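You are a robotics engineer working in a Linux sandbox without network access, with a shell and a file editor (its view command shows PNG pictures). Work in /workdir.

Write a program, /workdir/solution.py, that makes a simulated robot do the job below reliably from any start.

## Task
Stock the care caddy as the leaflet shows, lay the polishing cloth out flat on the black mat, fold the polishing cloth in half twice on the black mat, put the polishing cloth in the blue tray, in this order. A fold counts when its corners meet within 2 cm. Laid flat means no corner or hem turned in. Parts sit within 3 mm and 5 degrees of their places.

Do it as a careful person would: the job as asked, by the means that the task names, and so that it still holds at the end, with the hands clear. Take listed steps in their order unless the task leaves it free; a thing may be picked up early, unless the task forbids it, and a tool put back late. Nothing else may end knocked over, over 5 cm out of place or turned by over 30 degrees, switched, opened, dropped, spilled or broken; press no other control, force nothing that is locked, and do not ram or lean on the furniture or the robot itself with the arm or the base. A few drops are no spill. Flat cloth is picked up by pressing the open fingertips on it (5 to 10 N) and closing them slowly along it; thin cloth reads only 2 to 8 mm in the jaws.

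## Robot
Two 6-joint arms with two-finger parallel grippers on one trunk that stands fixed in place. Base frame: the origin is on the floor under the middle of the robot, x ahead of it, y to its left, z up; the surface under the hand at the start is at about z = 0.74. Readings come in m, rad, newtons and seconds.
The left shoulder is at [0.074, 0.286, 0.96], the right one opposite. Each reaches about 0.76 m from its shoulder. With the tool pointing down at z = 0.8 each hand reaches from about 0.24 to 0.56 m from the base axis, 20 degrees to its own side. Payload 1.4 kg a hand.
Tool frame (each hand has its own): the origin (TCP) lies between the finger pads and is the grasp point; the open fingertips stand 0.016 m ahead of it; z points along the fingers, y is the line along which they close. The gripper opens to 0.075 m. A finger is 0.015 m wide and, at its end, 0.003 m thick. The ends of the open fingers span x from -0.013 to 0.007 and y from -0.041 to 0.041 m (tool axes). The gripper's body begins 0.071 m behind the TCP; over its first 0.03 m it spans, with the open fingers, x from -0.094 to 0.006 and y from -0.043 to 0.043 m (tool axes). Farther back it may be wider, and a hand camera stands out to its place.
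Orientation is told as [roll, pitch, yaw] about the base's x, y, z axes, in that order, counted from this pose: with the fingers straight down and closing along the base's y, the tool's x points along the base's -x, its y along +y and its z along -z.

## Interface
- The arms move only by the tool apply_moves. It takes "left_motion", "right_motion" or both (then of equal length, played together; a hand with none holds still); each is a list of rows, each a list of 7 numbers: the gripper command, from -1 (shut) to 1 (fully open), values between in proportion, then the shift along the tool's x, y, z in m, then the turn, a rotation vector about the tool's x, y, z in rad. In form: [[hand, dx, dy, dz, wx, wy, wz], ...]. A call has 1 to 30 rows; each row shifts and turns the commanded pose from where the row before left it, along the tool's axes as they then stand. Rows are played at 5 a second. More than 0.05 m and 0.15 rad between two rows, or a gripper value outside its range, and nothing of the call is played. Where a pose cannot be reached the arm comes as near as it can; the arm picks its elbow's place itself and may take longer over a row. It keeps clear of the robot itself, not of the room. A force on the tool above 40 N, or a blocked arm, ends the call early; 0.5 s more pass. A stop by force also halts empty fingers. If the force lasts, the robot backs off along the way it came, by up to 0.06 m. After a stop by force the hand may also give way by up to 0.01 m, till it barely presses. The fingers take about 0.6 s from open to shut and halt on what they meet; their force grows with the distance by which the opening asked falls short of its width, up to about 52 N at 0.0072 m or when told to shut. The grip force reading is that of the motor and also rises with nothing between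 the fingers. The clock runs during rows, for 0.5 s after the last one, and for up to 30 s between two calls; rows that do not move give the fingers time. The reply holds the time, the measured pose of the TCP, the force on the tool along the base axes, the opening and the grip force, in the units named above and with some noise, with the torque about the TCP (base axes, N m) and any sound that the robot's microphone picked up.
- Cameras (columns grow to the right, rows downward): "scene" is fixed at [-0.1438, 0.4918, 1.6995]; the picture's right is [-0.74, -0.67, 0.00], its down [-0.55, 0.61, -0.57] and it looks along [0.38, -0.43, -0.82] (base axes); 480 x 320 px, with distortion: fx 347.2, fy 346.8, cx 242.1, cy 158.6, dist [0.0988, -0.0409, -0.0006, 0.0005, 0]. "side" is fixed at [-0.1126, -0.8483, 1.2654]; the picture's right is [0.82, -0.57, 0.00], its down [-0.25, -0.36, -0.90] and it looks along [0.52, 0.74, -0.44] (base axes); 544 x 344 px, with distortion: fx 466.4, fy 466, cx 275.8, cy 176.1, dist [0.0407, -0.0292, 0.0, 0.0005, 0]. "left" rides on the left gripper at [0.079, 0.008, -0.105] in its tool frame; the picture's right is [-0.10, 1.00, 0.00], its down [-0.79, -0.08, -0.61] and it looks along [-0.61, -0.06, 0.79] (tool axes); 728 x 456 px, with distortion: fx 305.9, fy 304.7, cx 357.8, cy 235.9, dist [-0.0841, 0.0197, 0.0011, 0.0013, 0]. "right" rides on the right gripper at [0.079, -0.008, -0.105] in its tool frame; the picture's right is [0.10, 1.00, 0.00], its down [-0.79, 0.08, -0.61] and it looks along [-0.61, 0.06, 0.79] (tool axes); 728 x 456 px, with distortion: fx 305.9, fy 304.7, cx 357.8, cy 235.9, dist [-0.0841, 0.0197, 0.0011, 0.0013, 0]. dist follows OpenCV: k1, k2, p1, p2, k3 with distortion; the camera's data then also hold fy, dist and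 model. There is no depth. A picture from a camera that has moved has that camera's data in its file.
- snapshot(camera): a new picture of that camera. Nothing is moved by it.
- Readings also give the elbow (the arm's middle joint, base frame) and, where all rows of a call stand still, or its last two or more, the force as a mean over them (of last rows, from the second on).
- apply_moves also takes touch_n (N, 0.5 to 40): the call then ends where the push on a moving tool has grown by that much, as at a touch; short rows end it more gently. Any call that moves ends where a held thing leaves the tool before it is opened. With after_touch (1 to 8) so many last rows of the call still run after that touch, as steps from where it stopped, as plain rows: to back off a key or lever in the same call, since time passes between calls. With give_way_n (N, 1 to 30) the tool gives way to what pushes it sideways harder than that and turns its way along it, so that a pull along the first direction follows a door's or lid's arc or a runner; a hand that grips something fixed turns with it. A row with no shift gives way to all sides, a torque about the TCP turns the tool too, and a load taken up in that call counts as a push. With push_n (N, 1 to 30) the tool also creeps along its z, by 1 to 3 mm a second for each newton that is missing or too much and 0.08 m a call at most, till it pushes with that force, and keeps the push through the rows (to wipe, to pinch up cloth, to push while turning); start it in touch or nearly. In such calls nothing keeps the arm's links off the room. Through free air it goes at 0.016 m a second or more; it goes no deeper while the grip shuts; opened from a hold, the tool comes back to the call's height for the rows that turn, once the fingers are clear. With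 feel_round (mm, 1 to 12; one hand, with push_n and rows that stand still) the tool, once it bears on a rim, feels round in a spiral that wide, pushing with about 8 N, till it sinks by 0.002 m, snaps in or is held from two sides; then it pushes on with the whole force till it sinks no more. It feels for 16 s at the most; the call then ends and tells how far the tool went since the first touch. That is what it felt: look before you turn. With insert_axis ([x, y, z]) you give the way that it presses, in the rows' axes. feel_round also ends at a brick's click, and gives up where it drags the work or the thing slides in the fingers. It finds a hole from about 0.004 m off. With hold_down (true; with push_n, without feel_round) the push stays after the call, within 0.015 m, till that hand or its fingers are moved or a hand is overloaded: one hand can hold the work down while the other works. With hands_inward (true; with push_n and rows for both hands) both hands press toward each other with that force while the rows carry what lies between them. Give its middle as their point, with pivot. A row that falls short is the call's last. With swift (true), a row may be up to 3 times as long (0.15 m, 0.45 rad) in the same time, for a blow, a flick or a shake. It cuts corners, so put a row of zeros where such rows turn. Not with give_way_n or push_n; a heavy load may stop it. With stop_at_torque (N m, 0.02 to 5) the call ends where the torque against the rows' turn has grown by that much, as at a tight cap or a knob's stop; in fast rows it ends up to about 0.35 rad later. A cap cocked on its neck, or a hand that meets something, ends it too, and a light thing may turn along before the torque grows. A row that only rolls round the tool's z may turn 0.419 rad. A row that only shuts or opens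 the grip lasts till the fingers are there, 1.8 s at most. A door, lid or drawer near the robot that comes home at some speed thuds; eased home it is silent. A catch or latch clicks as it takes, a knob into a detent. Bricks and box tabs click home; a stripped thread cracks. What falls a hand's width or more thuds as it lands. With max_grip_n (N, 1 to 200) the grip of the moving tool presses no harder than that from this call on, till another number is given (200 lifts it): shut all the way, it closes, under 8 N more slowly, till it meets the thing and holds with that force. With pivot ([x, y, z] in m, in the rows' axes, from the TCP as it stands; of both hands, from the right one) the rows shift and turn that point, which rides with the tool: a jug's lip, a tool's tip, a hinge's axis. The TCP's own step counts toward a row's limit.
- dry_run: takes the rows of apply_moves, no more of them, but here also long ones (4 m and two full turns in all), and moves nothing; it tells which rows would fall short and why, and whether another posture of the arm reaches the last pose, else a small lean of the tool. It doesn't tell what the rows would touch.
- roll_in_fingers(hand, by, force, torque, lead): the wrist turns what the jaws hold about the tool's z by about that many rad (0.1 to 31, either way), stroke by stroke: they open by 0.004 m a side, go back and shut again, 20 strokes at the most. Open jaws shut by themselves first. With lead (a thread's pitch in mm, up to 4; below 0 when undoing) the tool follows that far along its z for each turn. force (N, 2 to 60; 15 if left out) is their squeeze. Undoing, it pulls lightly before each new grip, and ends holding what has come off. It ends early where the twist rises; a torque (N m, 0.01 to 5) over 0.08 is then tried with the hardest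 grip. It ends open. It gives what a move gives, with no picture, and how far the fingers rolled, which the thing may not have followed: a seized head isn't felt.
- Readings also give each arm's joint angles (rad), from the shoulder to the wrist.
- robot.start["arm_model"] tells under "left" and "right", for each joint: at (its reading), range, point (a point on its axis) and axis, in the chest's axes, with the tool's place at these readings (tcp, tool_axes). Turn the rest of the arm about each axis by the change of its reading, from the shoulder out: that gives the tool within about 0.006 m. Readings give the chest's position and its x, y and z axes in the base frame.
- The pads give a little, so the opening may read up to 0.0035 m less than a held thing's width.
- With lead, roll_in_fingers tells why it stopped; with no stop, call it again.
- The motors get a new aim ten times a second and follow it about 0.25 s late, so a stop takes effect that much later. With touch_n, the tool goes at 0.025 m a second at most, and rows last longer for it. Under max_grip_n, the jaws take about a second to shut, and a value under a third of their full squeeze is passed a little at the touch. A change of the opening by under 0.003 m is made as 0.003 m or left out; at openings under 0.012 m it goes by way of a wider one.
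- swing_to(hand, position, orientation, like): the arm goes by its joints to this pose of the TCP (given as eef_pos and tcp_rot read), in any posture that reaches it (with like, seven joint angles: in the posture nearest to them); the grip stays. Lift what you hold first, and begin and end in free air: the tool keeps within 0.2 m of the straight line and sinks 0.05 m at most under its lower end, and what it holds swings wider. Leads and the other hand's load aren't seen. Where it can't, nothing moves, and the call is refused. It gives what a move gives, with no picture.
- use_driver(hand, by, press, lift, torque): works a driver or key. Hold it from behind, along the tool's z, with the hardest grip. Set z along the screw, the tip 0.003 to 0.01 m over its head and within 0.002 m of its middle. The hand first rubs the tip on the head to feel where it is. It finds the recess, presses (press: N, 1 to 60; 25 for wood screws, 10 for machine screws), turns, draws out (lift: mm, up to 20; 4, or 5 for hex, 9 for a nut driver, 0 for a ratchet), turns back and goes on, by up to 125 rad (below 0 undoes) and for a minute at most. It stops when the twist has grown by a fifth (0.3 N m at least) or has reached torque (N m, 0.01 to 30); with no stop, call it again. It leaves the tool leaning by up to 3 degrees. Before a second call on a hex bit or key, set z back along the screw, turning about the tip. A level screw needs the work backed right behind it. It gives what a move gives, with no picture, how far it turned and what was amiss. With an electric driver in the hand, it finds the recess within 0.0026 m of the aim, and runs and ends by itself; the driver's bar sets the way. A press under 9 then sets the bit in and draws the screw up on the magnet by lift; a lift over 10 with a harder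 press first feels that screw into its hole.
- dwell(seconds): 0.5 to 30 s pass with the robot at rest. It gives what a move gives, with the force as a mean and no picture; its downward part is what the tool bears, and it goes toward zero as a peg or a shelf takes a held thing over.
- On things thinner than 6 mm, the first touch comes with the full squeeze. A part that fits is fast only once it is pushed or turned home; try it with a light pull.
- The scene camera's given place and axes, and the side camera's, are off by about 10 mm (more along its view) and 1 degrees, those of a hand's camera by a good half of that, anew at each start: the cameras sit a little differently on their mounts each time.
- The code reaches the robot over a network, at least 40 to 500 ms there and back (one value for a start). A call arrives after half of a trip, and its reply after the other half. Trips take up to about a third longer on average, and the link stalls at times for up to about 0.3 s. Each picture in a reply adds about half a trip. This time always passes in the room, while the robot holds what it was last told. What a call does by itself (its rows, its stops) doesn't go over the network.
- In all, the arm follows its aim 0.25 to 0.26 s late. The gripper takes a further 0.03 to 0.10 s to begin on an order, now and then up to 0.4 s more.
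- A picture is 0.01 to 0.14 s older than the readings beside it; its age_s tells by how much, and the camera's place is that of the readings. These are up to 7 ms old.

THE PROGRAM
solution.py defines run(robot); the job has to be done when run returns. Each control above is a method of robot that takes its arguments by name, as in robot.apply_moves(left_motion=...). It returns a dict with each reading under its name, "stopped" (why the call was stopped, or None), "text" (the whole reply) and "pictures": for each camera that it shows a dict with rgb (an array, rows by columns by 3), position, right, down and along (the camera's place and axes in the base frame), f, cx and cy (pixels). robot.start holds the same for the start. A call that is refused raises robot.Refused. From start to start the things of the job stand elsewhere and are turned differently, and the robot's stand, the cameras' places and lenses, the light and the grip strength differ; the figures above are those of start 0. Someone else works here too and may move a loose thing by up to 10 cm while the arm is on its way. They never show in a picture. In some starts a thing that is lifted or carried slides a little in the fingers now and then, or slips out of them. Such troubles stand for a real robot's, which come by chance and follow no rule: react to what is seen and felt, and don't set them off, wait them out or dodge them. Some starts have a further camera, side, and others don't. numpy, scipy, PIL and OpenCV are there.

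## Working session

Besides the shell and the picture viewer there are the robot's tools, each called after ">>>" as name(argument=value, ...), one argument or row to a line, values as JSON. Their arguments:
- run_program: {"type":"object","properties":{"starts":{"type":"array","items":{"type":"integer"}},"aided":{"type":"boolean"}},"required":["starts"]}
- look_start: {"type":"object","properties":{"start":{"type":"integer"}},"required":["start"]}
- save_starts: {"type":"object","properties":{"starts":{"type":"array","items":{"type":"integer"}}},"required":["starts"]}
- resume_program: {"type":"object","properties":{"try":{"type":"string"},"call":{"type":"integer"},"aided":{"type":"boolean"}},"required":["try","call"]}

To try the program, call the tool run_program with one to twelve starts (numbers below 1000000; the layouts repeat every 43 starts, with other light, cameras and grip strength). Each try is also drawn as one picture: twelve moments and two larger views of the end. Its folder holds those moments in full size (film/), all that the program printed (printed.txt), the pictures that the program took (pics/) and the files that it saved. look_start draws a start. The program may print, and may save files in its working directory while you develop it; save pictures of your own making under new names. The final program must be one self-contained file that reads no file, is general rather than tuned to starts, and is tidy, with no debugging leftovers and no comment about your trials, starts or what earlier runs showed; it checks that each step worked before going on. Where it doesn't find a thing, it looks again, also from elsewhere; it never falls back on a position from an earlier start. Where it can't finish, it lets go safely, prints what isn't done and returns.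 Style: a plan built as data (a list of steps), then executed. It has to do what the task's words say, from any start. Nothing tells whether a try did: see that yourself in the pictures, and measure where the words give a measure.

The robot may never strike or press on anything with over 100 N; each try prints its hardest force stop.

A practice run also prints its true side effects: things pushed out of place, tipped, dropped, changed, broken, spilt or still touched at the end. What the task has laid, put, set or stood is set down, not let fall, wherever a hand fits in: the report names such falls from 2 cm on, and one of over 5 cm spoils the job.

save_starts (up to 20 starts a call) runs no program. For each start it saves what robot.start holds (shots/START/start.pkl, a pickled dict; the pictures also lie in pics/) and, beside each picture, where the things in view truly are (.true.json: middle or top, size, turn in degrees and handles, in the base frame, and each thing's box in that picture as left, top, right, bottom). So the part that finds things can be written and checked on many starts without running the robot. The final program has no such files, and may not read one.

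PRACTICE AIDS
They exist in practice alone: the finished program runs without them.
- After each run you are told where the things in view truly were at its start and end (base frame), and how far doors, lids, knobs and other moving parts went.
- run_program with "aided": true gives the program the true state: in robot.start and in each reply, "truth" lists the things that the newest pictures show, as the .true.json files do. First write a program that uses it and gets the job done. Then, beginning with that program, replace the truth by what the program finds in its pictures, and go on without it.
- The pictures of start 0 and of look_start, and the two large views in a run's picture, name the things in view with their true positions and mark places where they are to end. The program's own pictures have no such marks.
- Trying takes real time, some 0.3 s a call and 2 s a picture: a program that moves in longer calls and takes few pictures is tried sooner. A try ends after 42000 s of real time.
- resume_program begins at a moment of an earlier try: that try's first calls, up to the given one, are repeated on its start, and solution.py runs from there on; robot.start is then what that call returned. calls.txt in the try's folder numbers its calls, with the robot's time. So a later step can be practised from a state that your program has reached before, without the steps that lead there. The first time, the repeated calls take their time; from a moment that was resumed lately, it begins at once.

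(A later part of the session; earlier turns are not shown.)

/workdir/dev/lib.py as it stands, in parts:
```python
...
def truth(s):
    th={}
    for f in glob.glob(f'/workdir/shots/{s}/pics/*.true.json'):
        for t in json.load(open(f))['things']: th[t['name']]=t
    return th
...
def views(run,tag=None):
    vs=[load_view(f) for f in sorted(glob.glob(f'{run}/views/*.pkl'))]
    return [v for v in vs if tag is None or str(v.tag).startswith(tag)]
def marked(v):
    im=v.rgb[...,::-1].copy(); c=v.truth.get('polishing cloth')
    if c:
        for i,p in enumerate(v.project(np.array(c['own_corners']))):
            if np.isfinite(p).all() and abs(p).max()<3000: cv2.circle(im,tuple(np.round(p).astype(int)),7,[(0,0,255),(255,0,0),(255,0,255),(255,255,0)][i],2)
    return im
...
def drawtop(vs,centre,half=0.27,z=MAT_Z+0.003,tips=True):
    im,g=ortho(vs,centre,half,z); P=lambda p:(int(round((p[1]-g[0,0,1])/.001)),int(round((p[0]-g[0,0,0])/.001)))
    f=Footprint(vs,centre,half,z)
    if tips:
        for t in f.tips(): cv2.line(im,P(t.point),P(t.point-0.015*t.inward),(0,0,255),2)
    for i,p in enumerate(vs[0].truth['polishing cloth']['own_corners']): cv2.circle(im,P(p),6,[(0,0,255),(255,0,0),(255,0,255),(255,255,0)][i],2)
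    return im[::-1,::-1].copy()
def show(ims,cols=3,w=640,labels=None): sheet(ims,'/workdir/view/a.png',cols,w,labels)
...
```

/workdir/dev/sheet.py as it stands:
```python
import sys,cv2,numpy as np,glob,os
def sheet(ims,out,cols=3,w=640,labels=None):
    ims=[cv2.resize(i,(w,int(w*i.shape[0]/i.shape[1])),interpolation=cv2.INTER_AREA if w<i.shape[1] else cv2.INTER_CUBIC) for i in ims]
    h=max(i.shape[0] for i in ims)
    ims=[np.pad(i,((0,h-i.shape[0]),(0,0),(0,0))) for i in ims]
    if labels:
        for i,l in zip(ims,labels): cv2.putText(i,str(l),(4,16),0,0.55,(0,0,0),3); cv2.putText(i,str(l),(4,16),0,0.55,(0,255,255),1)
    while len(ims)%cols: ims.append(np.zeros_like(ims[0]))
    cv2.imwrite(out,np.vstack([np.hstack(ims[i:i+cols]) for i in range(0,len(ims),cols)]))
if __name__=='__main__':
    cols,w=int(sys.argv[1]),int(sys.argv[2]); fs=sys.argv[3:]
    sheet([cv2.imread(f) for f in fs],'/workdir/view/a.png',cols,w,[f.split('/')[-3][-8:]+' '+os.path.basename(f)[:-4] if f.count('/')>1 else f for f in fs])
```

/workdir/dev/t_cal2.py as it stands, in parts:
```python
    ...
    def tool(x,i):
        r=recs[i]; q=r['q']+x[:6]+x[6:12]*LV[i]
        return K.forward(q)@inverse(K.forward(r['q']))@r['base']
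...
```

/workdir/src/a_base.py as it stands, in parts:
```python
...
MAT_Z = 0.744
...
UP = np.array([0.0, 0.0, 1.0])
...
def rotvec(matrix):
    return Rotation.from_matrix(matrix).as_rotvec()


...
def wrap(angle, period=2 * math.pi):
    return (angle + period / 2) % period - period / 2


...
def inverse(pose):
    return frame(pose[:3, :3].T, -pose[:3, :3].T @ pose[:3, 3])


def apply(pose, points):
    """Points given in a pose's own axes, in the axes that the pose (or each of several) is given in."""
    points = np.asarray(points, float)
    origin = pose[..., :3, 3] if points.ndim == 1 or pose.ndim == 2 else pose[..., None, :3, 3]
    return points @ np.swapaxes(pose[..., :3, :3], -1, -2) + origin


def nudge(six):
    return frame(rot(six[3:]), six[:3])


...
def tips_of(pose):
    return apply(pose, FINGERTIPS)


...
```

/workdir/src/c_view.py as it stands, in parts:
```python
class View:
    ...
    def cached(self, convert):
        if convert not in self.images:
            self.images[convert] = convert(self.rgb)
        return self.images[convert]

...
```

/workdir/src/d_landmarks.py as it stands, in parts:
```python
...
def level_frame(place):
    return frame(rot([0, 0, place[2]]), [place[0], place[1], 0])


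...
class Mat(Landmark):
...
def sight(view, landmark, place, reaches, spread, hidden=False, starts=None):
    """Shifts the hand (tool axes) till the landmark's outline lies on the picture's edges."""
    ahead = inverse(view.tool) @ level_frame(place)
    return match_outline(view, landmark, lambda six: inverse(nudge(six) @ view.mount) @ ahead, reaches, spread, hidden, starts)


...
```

```bash
cd /workdir && cat src/e_calibration.py && sed -n 1,140p src/d_landmarks.py && cat dev/st.py && cat dev/mk.sh py
```

```text
class ArmModel:
    """Where a hand and its camera truly are: joint offsets, sag and the camera's seat, learnt from pictures."""

    SPREAD = np.array([0.02, 0.04, 0.05, 0.05, 0.04, 0.05, 0.0015, 0.0015, 0.002] + [0.0005] * 3 + [0.01] * 3)
    USUAL_SAG = np.array([0.001, 0.0015, 0.004])
    PLAY = np.array([0.0015] * 3 + [0.004] * 3)

    def __init__(self, hand, first_view):
        self.hand, self.arm = hand, hand.arm
        self.told_mount = inverse(self.arm.first) @ first_view.told
        self.finger_mount = find_mount([first_view], self.told_mount)
        self.errors = np.zeros(len(self.SPREAD))

    def loads(self, q):
        """Weight's torque on the shoulder, the elbow and the wrist."""
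        tool, points, axes = self.arm.chain(q)
        masses = [(1.2, (points[1] + points[2]) / 2), (1.0, (points[2] + points[3]) / 2),
                  (0.4, points[4]), (0.9, (points[5] + tool[:3, 3]) / 2)]
        return np.array([sum(axes[j] @ np.cross(at - points[j], [0, 0, -9.81 * mass]) for mass, at in masses[j - 1:])
                         for j in (1, 2, 3)])

    def bend(self, loads, errors):
        return errors[:6] + np.r_[0, (self.USUAL_SAG + errors[6:9]) * loads, 0, 0]

    def mount(self, errors=None):
        tips = frame(np.eye(3), FINGER_TIP[0])
        return tips @ nudge((self.errors if errors is None else errors)[9:]) @ inverse(tips) @ self.finger_mount

    def true_pose(self, read, q):
        return self.arm.forward(q + self.bend(self.loads(q), self.errors)) @ inverse(self.arm.forward(q)) @ read

    def now(self):
        return self.true_pose(self.hand.pose, self.hand.q)

    def reading_for(self, pose):
        """The pose to command so that the hand truly stands at this one."""
        q = self.arm.solve(pose, self.arm.range[2, 0])
        return self.arm.nearest(self.arm.forward(q - self.bend(self.loads(q), self.errors)))

    def allows(self, q):
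        return self.arm.allows(q - self.errors[:6], 0.06)

    def settle(self, view):
        """Gives a picture of this hand's camera its best known pose."""
        view.tool = self.true_pose(view.read, view.q)
        view.mount = self.mount()
        view.pose = view.tool @ view.mount

    def adopt(self, view):
        view.side, view.q, view.opening = self.hand.side, self.hand.q.copy(), self.hand.width
        view.read = view.told @ inverse(self.told_mount)
        view.hidden = gripper_mask(view, self.finger_mount, view.opening)
        self.settle(view)
        return view


class Calibration:
    """Both arms' errors and the landmarks' places, fitted to all sightings so far."""

    def __init__(self, rig):
        start = rig.robot.start["pictures"]
        self.arms = {side: ArmModel(rig.hands[side], View(start[side])) for side in SIDES}
        self.sightings = []

    def note(self, view, landmark, six, information, place):
        """Keeps where the camera stood towards a landmark; the joints' play limits how much that counts."""
        model = self.arms[view.side]
        limited = information - information @ np.linalg.solve(np.diag(model.PLAY ** -2) + information, information)
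        values, vectors = np.linalg.eigh(limited)
        self.sightings.append(dict(
            side=view.side, landmark=landmark, q=view.q, loads=model.loads(view.q),
            rest=inverse(model.arm.forward(view.q)) @ view.read, mount=view.mount,
            camera=inverse(level_frame(place)) @ view.tool @ nudge(six) @ view.mount,
            weight=(vectors * np.sqrt(np.maximum(values, 0))).T))

    def refit(self):
        landmarks = list({id(s["landmark"]): s["landmark"] for s in self.sightings}.values())
        size = len(ArmModel.SPREAD)
        first = {side: i * size for i, side in enumerate(SIDES)}
        places = np.array([landmark.place for landmark in landmarks])
        known = {}

        def misses(x):
            rows = []
            for i, s in enumerate(self.sightings):
                model, errors = self.arms[s["side"]], x[first[s["side"]]:][:size]
                n = landmarks.index(s["landmark"])
                place = places[n] + x[2 * size + 3 * n:][:3]
                key = (i, errors.tobytes(), place.tobytes())
                if key not in known:
                    camera = model.arm.forward(s["q"] + model.bend(s["loads"], errors)) @ s["rest"] @ model.mount(errors)
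                    miss = s["mount"] @ inverse(level_frame(place) @ s["camera"]) @ camera @ inverse(s["mount"])
                    known[key] = s["weight"] @ np.r_[miss[:3, 3], cv2.Rodrigues(miss[:3, :3])[0].ravel()]
                rows.append(known[key])
            return np.concatenate(rows) / 2

        guess = np.r_[self.arms["left"].errors, self.arms["right"].errors, np.zeros(places.size)]
        spread = np.r_[ArmModel.SPREAD, ArmModel.SPREAD, np.full(places.size, 0.1)]
        x = fit(lambda x: 4 * misses(x), guess, spread * 1.0, scale=2.0, rounds=3)
        for side in SIDES:
            self.arms[side].errors = x[first[side]:][:size]
        for landmark, place in zip(landmarks, places + x[2 * size:].reshape(-1, 3)):
            landmark.place = place
        return misses(x) * 2


MAT_HALF = np.array([0.185, 0.19])
CADDY_HALF = np.array([0.068, 0.088])
CADDY_Z = 0.766
LEAFLET_WIDTH = 0.42
# The leaflet's plan: each part's hole as (x, y, radius) from the caddy's middle, x away from the robot.
HOLES = {"floor oil bottle": (0.028, 0.045, 0.0197), "beeswax jar": (0.026, -0.034, 0.0277),
         "felt buffer": (-0.036, 0.054, 0.0227), "light stain pot": (-0.040, -0.008, 0.0157),
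         "dark stain pot": (-0.040, -0.060, 0.0157)}
HOLE_DEPTH = 0.014


def circle(count):
    angles = np.linspace(0, 2 * math.pi, count, endpoint=False)
    return np.column_stack([np.cos(angles), np.sin(angles), np.zeros(count)])


def rectangle(half, z, count):
    """Points round a level rectangle, with tangents and outward directions."""
    corners = np.column_stack([np.array([[1, 1], [-1, 1], [-1, -1], [1, -1]]) * half, np.full(4, z)])
    sides = list(zip(corners, np.roll(corners, -1, axis=0)))
    tangents = np.repeat([unit(b - a) for a, b in sides], count, axis=0)
    return np.vstack([along_line(a, b, count) for a, b in sides]), tangents, np.cross(tangents, UP)


def level_frame(place):
    return frame(rot([0, 0, place[2]]), [place[0], place[1], 0])


def level_grid(place, half, step, z):
    """A grid on a level plane round a place (x, y, turn); rows run along its x."""
    x, y = np.meshgrid(*[np.arange(-round(h / step), round(h / step) + 1) * step for h in half], indexing="ij")
    return apply(level_frame(place), np.stack([x, y, np.full_like(x, z)], -1))


def yellowness(rgb):
    logs = log_colours(rgb)
    return 0.5 * (logs[..., 0] + logs[..., 1]) - logs[..., 2]


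def coolness(rgb):
    logs = log_colours(rgb, 1.0)
    return 0.5 * (logs[..., 1] + logs[..., 2]) - logs[..., 0]


def warmth(rgb):
    logs = log_colours(rgb)
    return logs[..., 0] - logs[..., 2]


def red_root(rgb):
    return np.sqrt(cv2.GaussianBlur(rgb[..., 0].astype(np.float32), (0, 0), 0.7))


class Landmark:
    """A flat box on the table, at a place (x, y, turn); its surround is the higher in some measure of colour."""

    def __init__(self, place):
        self.place = np.array(place, float)

    def outline(self, eye):
        points, tangents, outward = rectangle(self.half, self.z, 45)
        points[np.sum((eye - points) * outward, axis=1) > 0, 2] = TABLE_Z
        return points, tangents, outward

    def rise(self, view, pixels, normals, reach):
        values = profiles(view.cached(type(self).surround), pixels, normals, reach)
        return np.gradient(ndimage.gaussian_filter1d(values, 1.5 if reach > 4 else 0.6, axis=1), axis=1)

    def box(self):
        return frame(rot(self.place[2] * UP), at_height(self.place, (self.z + TABLE_Z) / 2)), (*self.half, (self.z - TABLE_Z) / 2)


class Mat(Landmark):
    name, half, z, surround, contrast = "black mat", MAT_HALF, MAT_Z, greenness, 0.12

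    def edges(self, view, points, pixels, normals, reach):
        tinted = np.abs(profiles(view.cached(yellowness), pixels, normals, reach)) > 0.45
        return self.rise(view, pixels, normals, reach) * ~ndimage.maximum_filter1d(tinted, 7, axis=1) / (0.01 if reach > 4 else 0.014)


class Tray(Landmark):
    name, half, z, surround, contrast = "blue tray", np.array([0.1025, 0.1025]), 0.760, warmth, 0.4

    def edges(self, view, points, pixels, normals, reach):
        return self.rise(view, pixels, normals, reach) / 0.04


class Caddy(Landmark):
    """Its top face is redder than its holes, its sides and the table."""

    name, half, z, surround, contrast = "caddy", CADDY_HALF, CADDY_Z, coolness, 0.3

    def hole(self, name):
        return apply(level_frame(self.place), [*HOLES[name][:2], self.z])

    def outline(self, eye):
        pieces = [rectangle(self.half, self.z, 30)]
        ring = circle(28)
        for x, y, radius in HOLES.values():
            pieces.append(([x, y, self.z] + radius * ring, np.cross(ring, UP), -ring))
        return [np.vstack(column) for column in zip(*pieces)]

    def edges(self, view, points, pixels, normals, reach):
        red = profiles(view.cached(red_root), pixels, normals, reach)
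        return -np.gradient(ndimage.gaussian_filter1d(red, 1.0 if reach > 4 else 0.3, axis=1), axis=1) / 0.16


def match_rectangle(view, kind, centre, window, widest_turn=15):
    """Best place for a landmark of this kind in the picture; returns its score (up to 4) and (x, y, turn)."""
    gap = 0.016 * kind.half.min() / MAT_HALF.min()
    step = gap / 2
    hx, hy = np.round(kind.half / step).astype(int)
    known = (~view.hidden).astype(np.float32)
    best = (0.0, None)
    for turn in np.radians(np.arange(-widest_turn, widest_turn + 1, 3)):
        grid = level_grid([*centre[:2], turn], kind.half + window + gap, step, kind.z)
        pixels = view.project(grid)
        values, seen = sample(view.cached(kind.surround), pixels), sample(known, pixels) > 0.99
        total = 0.0
        for axis, (reach, length) in enumerate([(hx, hy), (hy, hx)]):
            rise = (np.roll(values, -2, axis) - np.roll(values, 2, axis)) * np.roll(seen, 2, axis) * np.roll(seen, -2, axis)
            rise = ndimage.uniform_filter1d(np.clip(rise / kind.contrast, -1, 1), 2 * length + 1, axis=1 - axis, mode="constant")
            rise = ndimage.uniform_filter1d(rise, 3, axis=axis)
            total = total + np.roll(rise, -reach, axis) - np.roll(rise, reach, axis)
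        inner = (slice(hx + 2, -hx - 2), slice(hy + 2, -hy - 2))
        at = np.unravel_index(np.argmax(total[inner]), total[inner].shape)
        if total[inner][at] > best[0]:
            best = (float(total[inner][at]), np.r_[grid[inner][at][:2], turn])
    return best


def match_leaflet(views, mat):
    """Score (up to 1) and place of the foot of the leaflet: a long line behind the mat at which the green table ends."""
    step, best = 0.003, (0.0, None)
    for turn in np.radians(np.arange(-24, 25, 2)):
        grid = level_grid([mat.place[0] + 0.26, mat.place[1] - 0.15, turn], (0.13, 0.45), step, TABLE_Z)
        total = count = 0.0
        for view in views:
"""st.py run_start ... : stage views and the last top view, one row a run"""
from lib import *
ims=[];labs=[];C=0
for r in sys.argv[1:]:
    vs=sorted(views(f'runs/{r}',''),key=lambda v:int(v.name.split('_')[0])); n=len(ims)
    for v in vs:
        if str(v.tag).startswith('st') and v.tag[3:] not in os.environ.get('X','').split():
            ims.append(marked(v)[::-1,::-1][:,136:592].copy()); labs.append(f"{r[:3]} {v.tag}")
    g=[v for v in vs if str(v.tag).startswith('over')]; g=[v for v in g if v.tag==g[-1].tag][-2:]
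    ims.append(drawtop(g,g[-1].truth['polishing cloth']['centre'],float(os.environ.get('H',0.13)),tips=False)); labs.append(r); C=max(C,len(ims)-n)
show(ims,int(os.environ.get('C',C)),int(os.environ.get('W',240)),labs)
#!/bin/bash
cd /workdir; cat src/*.py "$@" > solution.py; python3 -m py_compile solution.py && wc -l solution.py; python3 dev/undefined.py; date
#!/bin/bash
cd /workdir; PYTHONPATH=/workdir/dev:$PYTHONPATH exec python3 "$@"
```

```bash
cd /workdir && cat dev/lib.py && cat > dev/tp.py <<'EOF'
"""tp.py run_start [from]: true tool pose of each view, from the mat's edges"""
from lib import *
for v in sorted(views(f'runs/{sys.argv[1]}',''),key=lambda v:int(v.name.split('_')[0])):
    if int(v.name[:3]) < int((sys.argv+[0])[2]): continue
    m = v.truth['black mat']; true = np.array([*m['centre'][:2], math.radians(wrap(m.get('yaw', m.get('turn', 0)), 90))]); mat = Mat(v.mat)
    cloth = ndimage.binary_dilation(v.cached(clothiness) > 0.7, iterations=6)
    seen = sight(v, mat, mat.place, (14, 8, 4, 3), [0.01]*3 + [0.03]*3, cloth)
    k = np.array(v.truth['polishing cloth']['own_corners']); k = apply(level_frame(mat.place) @ inverse(level_frame(true)), k)
    if not seen: print(v.name, v.tag, 'no'); continue
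    T = v.tool @ nudge(seen[0]); sd = np.sqrt(np.diag(np.linalg.inv(seen[1] + np.diag(np.array([0.01]*3 + [0.03]*3)**-2))))
    print(v.name, v.tag, f'q {seen[2]:.2f}', 'tips model', ((tips_of(v.tool) - MAT_Z*UP)*1000).round(), 'true-model', ((tips_of(T) - tips_of(v.tool))*1000).round(1), 'rot', (rotvec(T[:3,:3] @ v.tool[:3,:3].T)*1000).round(), 'sd', (sd*1000).round(1), 'cloth mid-true tips', ((k.mean(0) - tips_of(T))*1000).round(1)[:2])
print(m, v.mat)
EOF
./py dev/tp.py 158_start5; sed -n 140,200p src/d_landmarks.py
```

```text
import sys,pickle,glob,json,os
_ns={}
for f in sorted(glob.glob('/workdir/src/*.py')): exec(compile(open(f).read(),f,'exec'),globals())
sys.path.insert(0,'/workdir/dev')
from sheet import sheet
np.set_printoptions(precision=4,suppress=True,linewidth=160)
def start(s): return pickle.load(open(f'/workdir/shots/{s}/start.pkl','rb'))
def truth(s):
    th={}
    for f in glob.glob(f'/workdir/shots/{s}/pics/*.true.json'):
        for t in json.load(open(f))['things']: th[t['name']]=t
    return th
STARTS=sorted(int(x) for x in os.listdir('/workdir/shots'))
def zoom(im,x0,y0,x1,y1,k=3,step=20,gain=1.0):
    c=cv2.resize(np.clip(im[y0:y1,x0:x1]*gain,0,255).astype(np.uint8),None,fx=k,fy=k,interpolation=cv2.INTER_CUBIC)
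    for x in range(-(-x0//step)*step,x1,step):
        X=int((x-x0+.5)*k); cv2.line(c,(X,0),(X,8),(0,0,255)); cv2.putText(c,str(x),(X-12,20),0,0.38,(0,0,255))
        for y in range(-(-y0//step)*step,y1,step): cv2.circle(c,(X,int((y-y0+.5)*k)),1,(0,0,255),-1)
    for y in range(-(-y0//step)*step,y1,step):
        Y=int((y-y0+.5)*k); cv2.putText(c,str(y),(0,Y+4),0,0.38,(0,0,255))
    return c
def load_view(f):
    d=pickle.load(open(f,'rb')); v=View.__new__(View); v.__dict__.update(d); v.images={}
    v.rgb=cv2.imdecode(d['png'],1); v.hidden=np.unpackbits(d['hid'])[:v.height*v.width].reshape(v.height,v.width)>0
    return v
def views(run,tag=None):
    vs=[load_view(f) for f in sorted(glob.glob(f'{run}/views/*.pkl'))]
    return [v for v in vs if tag is None or str(v.tag).startswith(tag)]
def marked(v):
    im=v.rgb[...,::-1].copy(); c=v.truth.get('polishing cloth')
    if c:
        for i,p in enumerate(v.project(np.array(c['own_corners']))):
            if np.isfinite(p).all() and abs(p).max()<3000: cv2.circle(im,tuple(np.round(p).astype(int)),7,[(0,0,255),(255,0,0),(255,0,255),(255,255,0)][i],2)
    return im
def ortho(vs,centre,half=0.27,z=MAT_Z+0.003,step=0.001):
    g=level_grid([*centre[:2],0],(half,half),step,z); acc=np.zeros(g.shape,np.float32); best=np.full(g.shape[:2],-9.0)
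    for v in vs:
        px=v.project(g); ok=sample((~v.hidden).astype(np.float32),px)>.99
        d=g-v.pose[:3,3]; sc=np.where(ok,-np.linalg.norm(d[...,:2],axis=2),-9); up=sc>best
        acc[up]=sample(v.rgb,px)[up]; best=np.maximum(best,sc)
    return acc[...,::-1].astype(np.uint8).copy(),g
def drawtop(vs,centre,half=0.27,z=MAT_Z+0.003,tips=True):
    im,g=ortho(vs,centre,half,z); P=lambda p:(int(round((p[1]-g[0,0,1])/.001)),int(round((p[0]-g[0,0,0])/.001)))
    f=Footprint(vs,centre,half,z)
    if tips:
        for t in f.tips(): cv2.line(im,P(t.point),P(t.point-0.015*t.inward),(0,0,255),2)
    for i,p in enumerate(vs[0].truth['polishing cloth']['own_corners']): cv2.circle(im,P(p),6,[(0,0,255),(255,0,0),(255,0,255),(255,255,0)][i],2)
    return im[::-1,::-1].copy()
def show(ims,cols=3,w=640,labels=None): sheet(ims,'/workdir/view/a.png',cols,w,labels)
class Still:
    Refused=RuntimeError
    def __init__(s,n): s.start=start(n)
def cell_at(n,mat=None):
    c=Cell(Still(n)); m=truth(n)['black mat']['top'] if mat is None else mat; c.mat=Mat([m[0],m[1],0]); return c
def virtual(c,side,pose,width,otherpose=None):
    v=View(c.rig.robot.start['pictures'][side]); v.pose=pose@c.arms[side].mount(); v.hidden=gripper_mask(v,c.arms[side].finger_mount,width)
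    if otherpose is not None: v.hide_balls(*c.balls(SIDES[1-SIDES.index(side)],otherpose,width))
    return v
        for view in views:
            pixels = view.project(grid)
            green, seen = sample(view.cached(greenness), pixels), sample((~view.hidden).astype(np.float32), pixels) > 0.99
            both = np.roll(seen, 3, 0) & np.roll(seen, -3, 0)
            total, count = total + both * np.clip((np.roll(green, 3, 0) - np.roll(green, -3, 0)) / 0.1, -1, 1), count + both
        score = ndimage.uniform_filter(total / (count + 0.1), (5, round(LEAFLET_WIDTH / step)), mode="constant")[6:-6]
        at = np.unravel_index(np.argmax(score), score.shape)
        if score[at] > best[0]:
            best = (float(score[at]), np.r_[grid[6:-6][at][:2], turn])
    return best


def guesses(*spans):
    """All sixes on a grid, given (index, reach, step) for each unknown that varies."""
    values = np.meshgrid(*[np.arange(-round(reach / step), round(reach / step) + 1) * step for _, reach, step in spans])
    return sum(np.outer(value, np.eye(6)[index]) for value, (index, _, _) in zip(values, spans))


def match_outline(view, shape, seen_from, reaches, spread, hidden=False, starts=None):
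    """Fits six small unknowns, from which seen_from gives the shape's pose in the camera's axes, to the picture's edges.

    Returns them, what the picture tells about them (an information matrix) and the share of points that fit."""
    free = (~(view.hidden | hidden)).astype(np.float32)

    def outline(six):
        local = seen_from(six)
        points, tangents, outward = shape.outline(inverse(local)[:3, 3])
        pixels, normals = picture_normals(lambda p: view.lens(apply(local, p)), points, tangents, outward)
        keep = view.inside(pixels, 3) & (sample(free, pixels[None])[0] > 0.99)
        return points[keep], pixels[keep], normals[keep]

    def promise(six):
        found = outline(six)
        return np.clip(shape.edges(view, *found, 2).max(axis=1), 0, 3).sum() / (len(found[0]) + 30) if len(found[0]) else 0.0

    six = np.zeros(6) if starts is None else max(starts, key=promise)
    for reach in reaches:
        points, pixels, normals = outline(six)
        shown = len(points)
        if shown < 15:
            return None
        clear = ndimage.minimum_filter1d(profiles(free, pixels, normals, reach) > 0.99, 5, axis=1)
        offset, strength = peaks(shape.edges(view, points, pixels, normals, reach) * clear)
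        strong = strength > 1
        if strong.sum() < 15:
            return None
        points, normals, seen = points[strong], normals[strong], (pixels + offset[:, None] * normals)[strong]

        def misses(x):
            return np.sum((view.lens(apply(seen_from(x), points)) - seen) * normals, axis=1)

        six = fit(misses, six, spread, scale=max(0.6, reach / 5), rounds=3)
    now = misses(six)
    good = np.abs(now) < 1.2
    jacobian = np.array([misses(six + 1e-6 * e) - now for e in np.eye(6)]).T[good] * 1e6
    return six, jacobian.T @ jacobian, good.sum() / shown


def sight(view, landmark, place, reaches, spread, hidden=False, starts=None):
    """Shifts the hand (tool axes) till the landmark's outline lies on the picture's edges."""
    ahead = inverse(view.tool) @ level_frame(place)Traceback (most recent call last):
  File "/workdir/dev/tp.py", line 5, in <module>
    m = v.truth['black mat']; true = np.array([*m['centre'][:2], math.radians(wrap(m.get('yaw', m.get('turn', 0)), 90))]); mat = Mat(v.mat)
                                                ~^^^^^^^^^^
KeyError: 'centre'
```

```bash
cd /workdir && ./py -c "
from lib import *
v=views('runs/158_start5')[3]; print(v.truth['black mat'], v.mat); print(v.truth['polishing cloth'])
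"
```

```text
{'name': 'black mat', 'top': [0.353, -0.07, 0.744], 'size': [0.38, 0.37], 'yaw': -90.0} [ 0.3659 -0.0658  0.0123]
{'name': 'polishing cloth', 'centre': [0.384, -0.049, 0.746], 'corners': [[0.307, -0.192, 0.745], [0.447, -0.193, 0.751], [0.457, 0.092, 0.745], [0.312, 0.096, 0.745]], 'top_z': 0.757, 'own_corners': [[0.447, -0.193, 0.751], [0.457, 0.092, 0.745], [0.448, 0.092, 0.747], [0.446, -0.194, 0.753]], 'lies_open': 0.52}
```

```bash
cd /workdir && sed -i "s/m\['centre'\]\[:2\], math.radians(wrap(m.get('yaw', m.get('turn', 0)), 90))/m['top'][:2], math.radians(wrap(m['yaw'], 90))/" dev/tp.py && ./py dev/tp.py 158_start5
```

```text
148_left over Fr q 0.99 tips model [305. 141. 317.] true-model [-0.1 -0.4  1. ] rot [-2. -0. -5.] sd [1.5 1.3 0.7 2.7 3.6 1.4] cloth mid-true tips [ 157.2 -186.5]
149_right over Fr q 0.99 tips model [ 304. -273.  319.] true-model [1.6 0.6 0.9] rot [1. 2. 2.] sd [1.5 1.1 0.8 2.3 3.8 1.6] cloth mid-true tips [156.  226.7]
151_left do q 1.00 tips model [434. -46.  93.] true-model [ 0.7  2.4 -0.5] rot [-0.  2. -3.] sd [0.9 1.4 0.4 5.2 4.1 2.7] cloth mid-true tips [27.7 -2.2]
154_left st touched q 0.98 tips model [477. -35.   4.] true-model [-0.5  1.4  0.2] rot [-1.  1. -5.] sd [ 1.   3.8  1.  12.6  8.6 11. ] cloth mid-true tips [-14.2 -11.4]
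161_left st pressed q 0.74 tips model [468. -42.   6.] true-model [0.8 1.9 0.1] rot [ 1. -3.  3.] sd [ 2.4  5.3  1.3 18.2 13.1 15.6] cloth mid-true tips [-5.6 -6.2]
164_left st far q 0.89 tips model [464. -37.  21.] true-model [ 0.9  4.1 -1.1] rot [ 0.  2. -3.] sd [ 1.4  3.6  1.1 12.9  9.2 10.1] cloth mid-true tips [ 10.6 -14.9]
167_right st near q 0.92 tips model [333. -44.  63.] true-model [-1.3 -2.6 -0.5] rot [-4.  0. -2.] sd [2.2 2.2 0.7 6.6 2.1 3.3] cloth mid-true tips [146.8  -5.4]
177_right st pinched q 0.96 tips model [333. -33.  18.] true-model [ 0.  -2.6 -0.8] rot [-8. -1. -4.] sd [ 9.3  7.6  3.9 18.   4.9 11.1] cloth mid-true tips [133.6 -14.4]
179_right st lay3 q 1.00 tips model [334. -32. 175.] true-model [-0.7 -0.  -1. ] rot [-5. -0. -2.] sd [1.3 1.1 0.5 3.3 3.1 1.7] cloth mid-true tips [122.2 -25.6]
181_right st lay9 q 1.00 tips model [333.  72.  15.] true-model [ 0.  -2.7 -1.6] rot [-1.  0. -0.] sd [ 9.8  6.2  8.3 28.1 24.  20.5] cloth mid-true tips [ 118.6 -122. ]
186_left over Gr q 0.99 tips model [304. 140. 321.] true-model [0.2 0.7 0.8] rot [-4.  1.  0.] sd [1.5 1.4 0.7 2.8 3.6 1.5] cloth mid-true tips [ 125.  -184.1]
187_right over Gr q 0.99 tips model [ 304. -274.  319.] true-model [2.1 0.2 1.1] rot [1. 2. 1.] sd [1.5 1.1 0.8 2.4 3.8 1.5] cloth mid-true tips [123.3 230.7]
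{'name': 'black mat', 'top': [0.353, -0.07, 0.744], 'size': [0.38, 0.37], 'yaw': -90.0} [ 0.3659 -0.0658  0.0123]
```

```bash
cd /workdir && cat > dev/t1.py <<'EOF'
from lib import *
vs={v.name:v for v in views('runs/158_start5','')}
ims=[]
for n in ['148_left','151_left','167_right']:
    v=vs[n]; m = v.truth['black mat']; true = np.array([*m['top'][:2], 0]); T=level_frame(v.mat) @ inverse(level_frame(true))
    v.truth['polishing cloth']=dict(own_corners=apply(T,np.array(v.truth['polishing cloth']['own_corners'])))
    ims.append(drawtop([v],[0.40,-0.045],0.2,tips=False))
for n in ['148_left','151_left','167_right']: ims.append(marked(vs[n])[::-1,::-1].copy())
show(ims,3,560)
EOF
./py dev/t1.py
```

```text
(no output)
```

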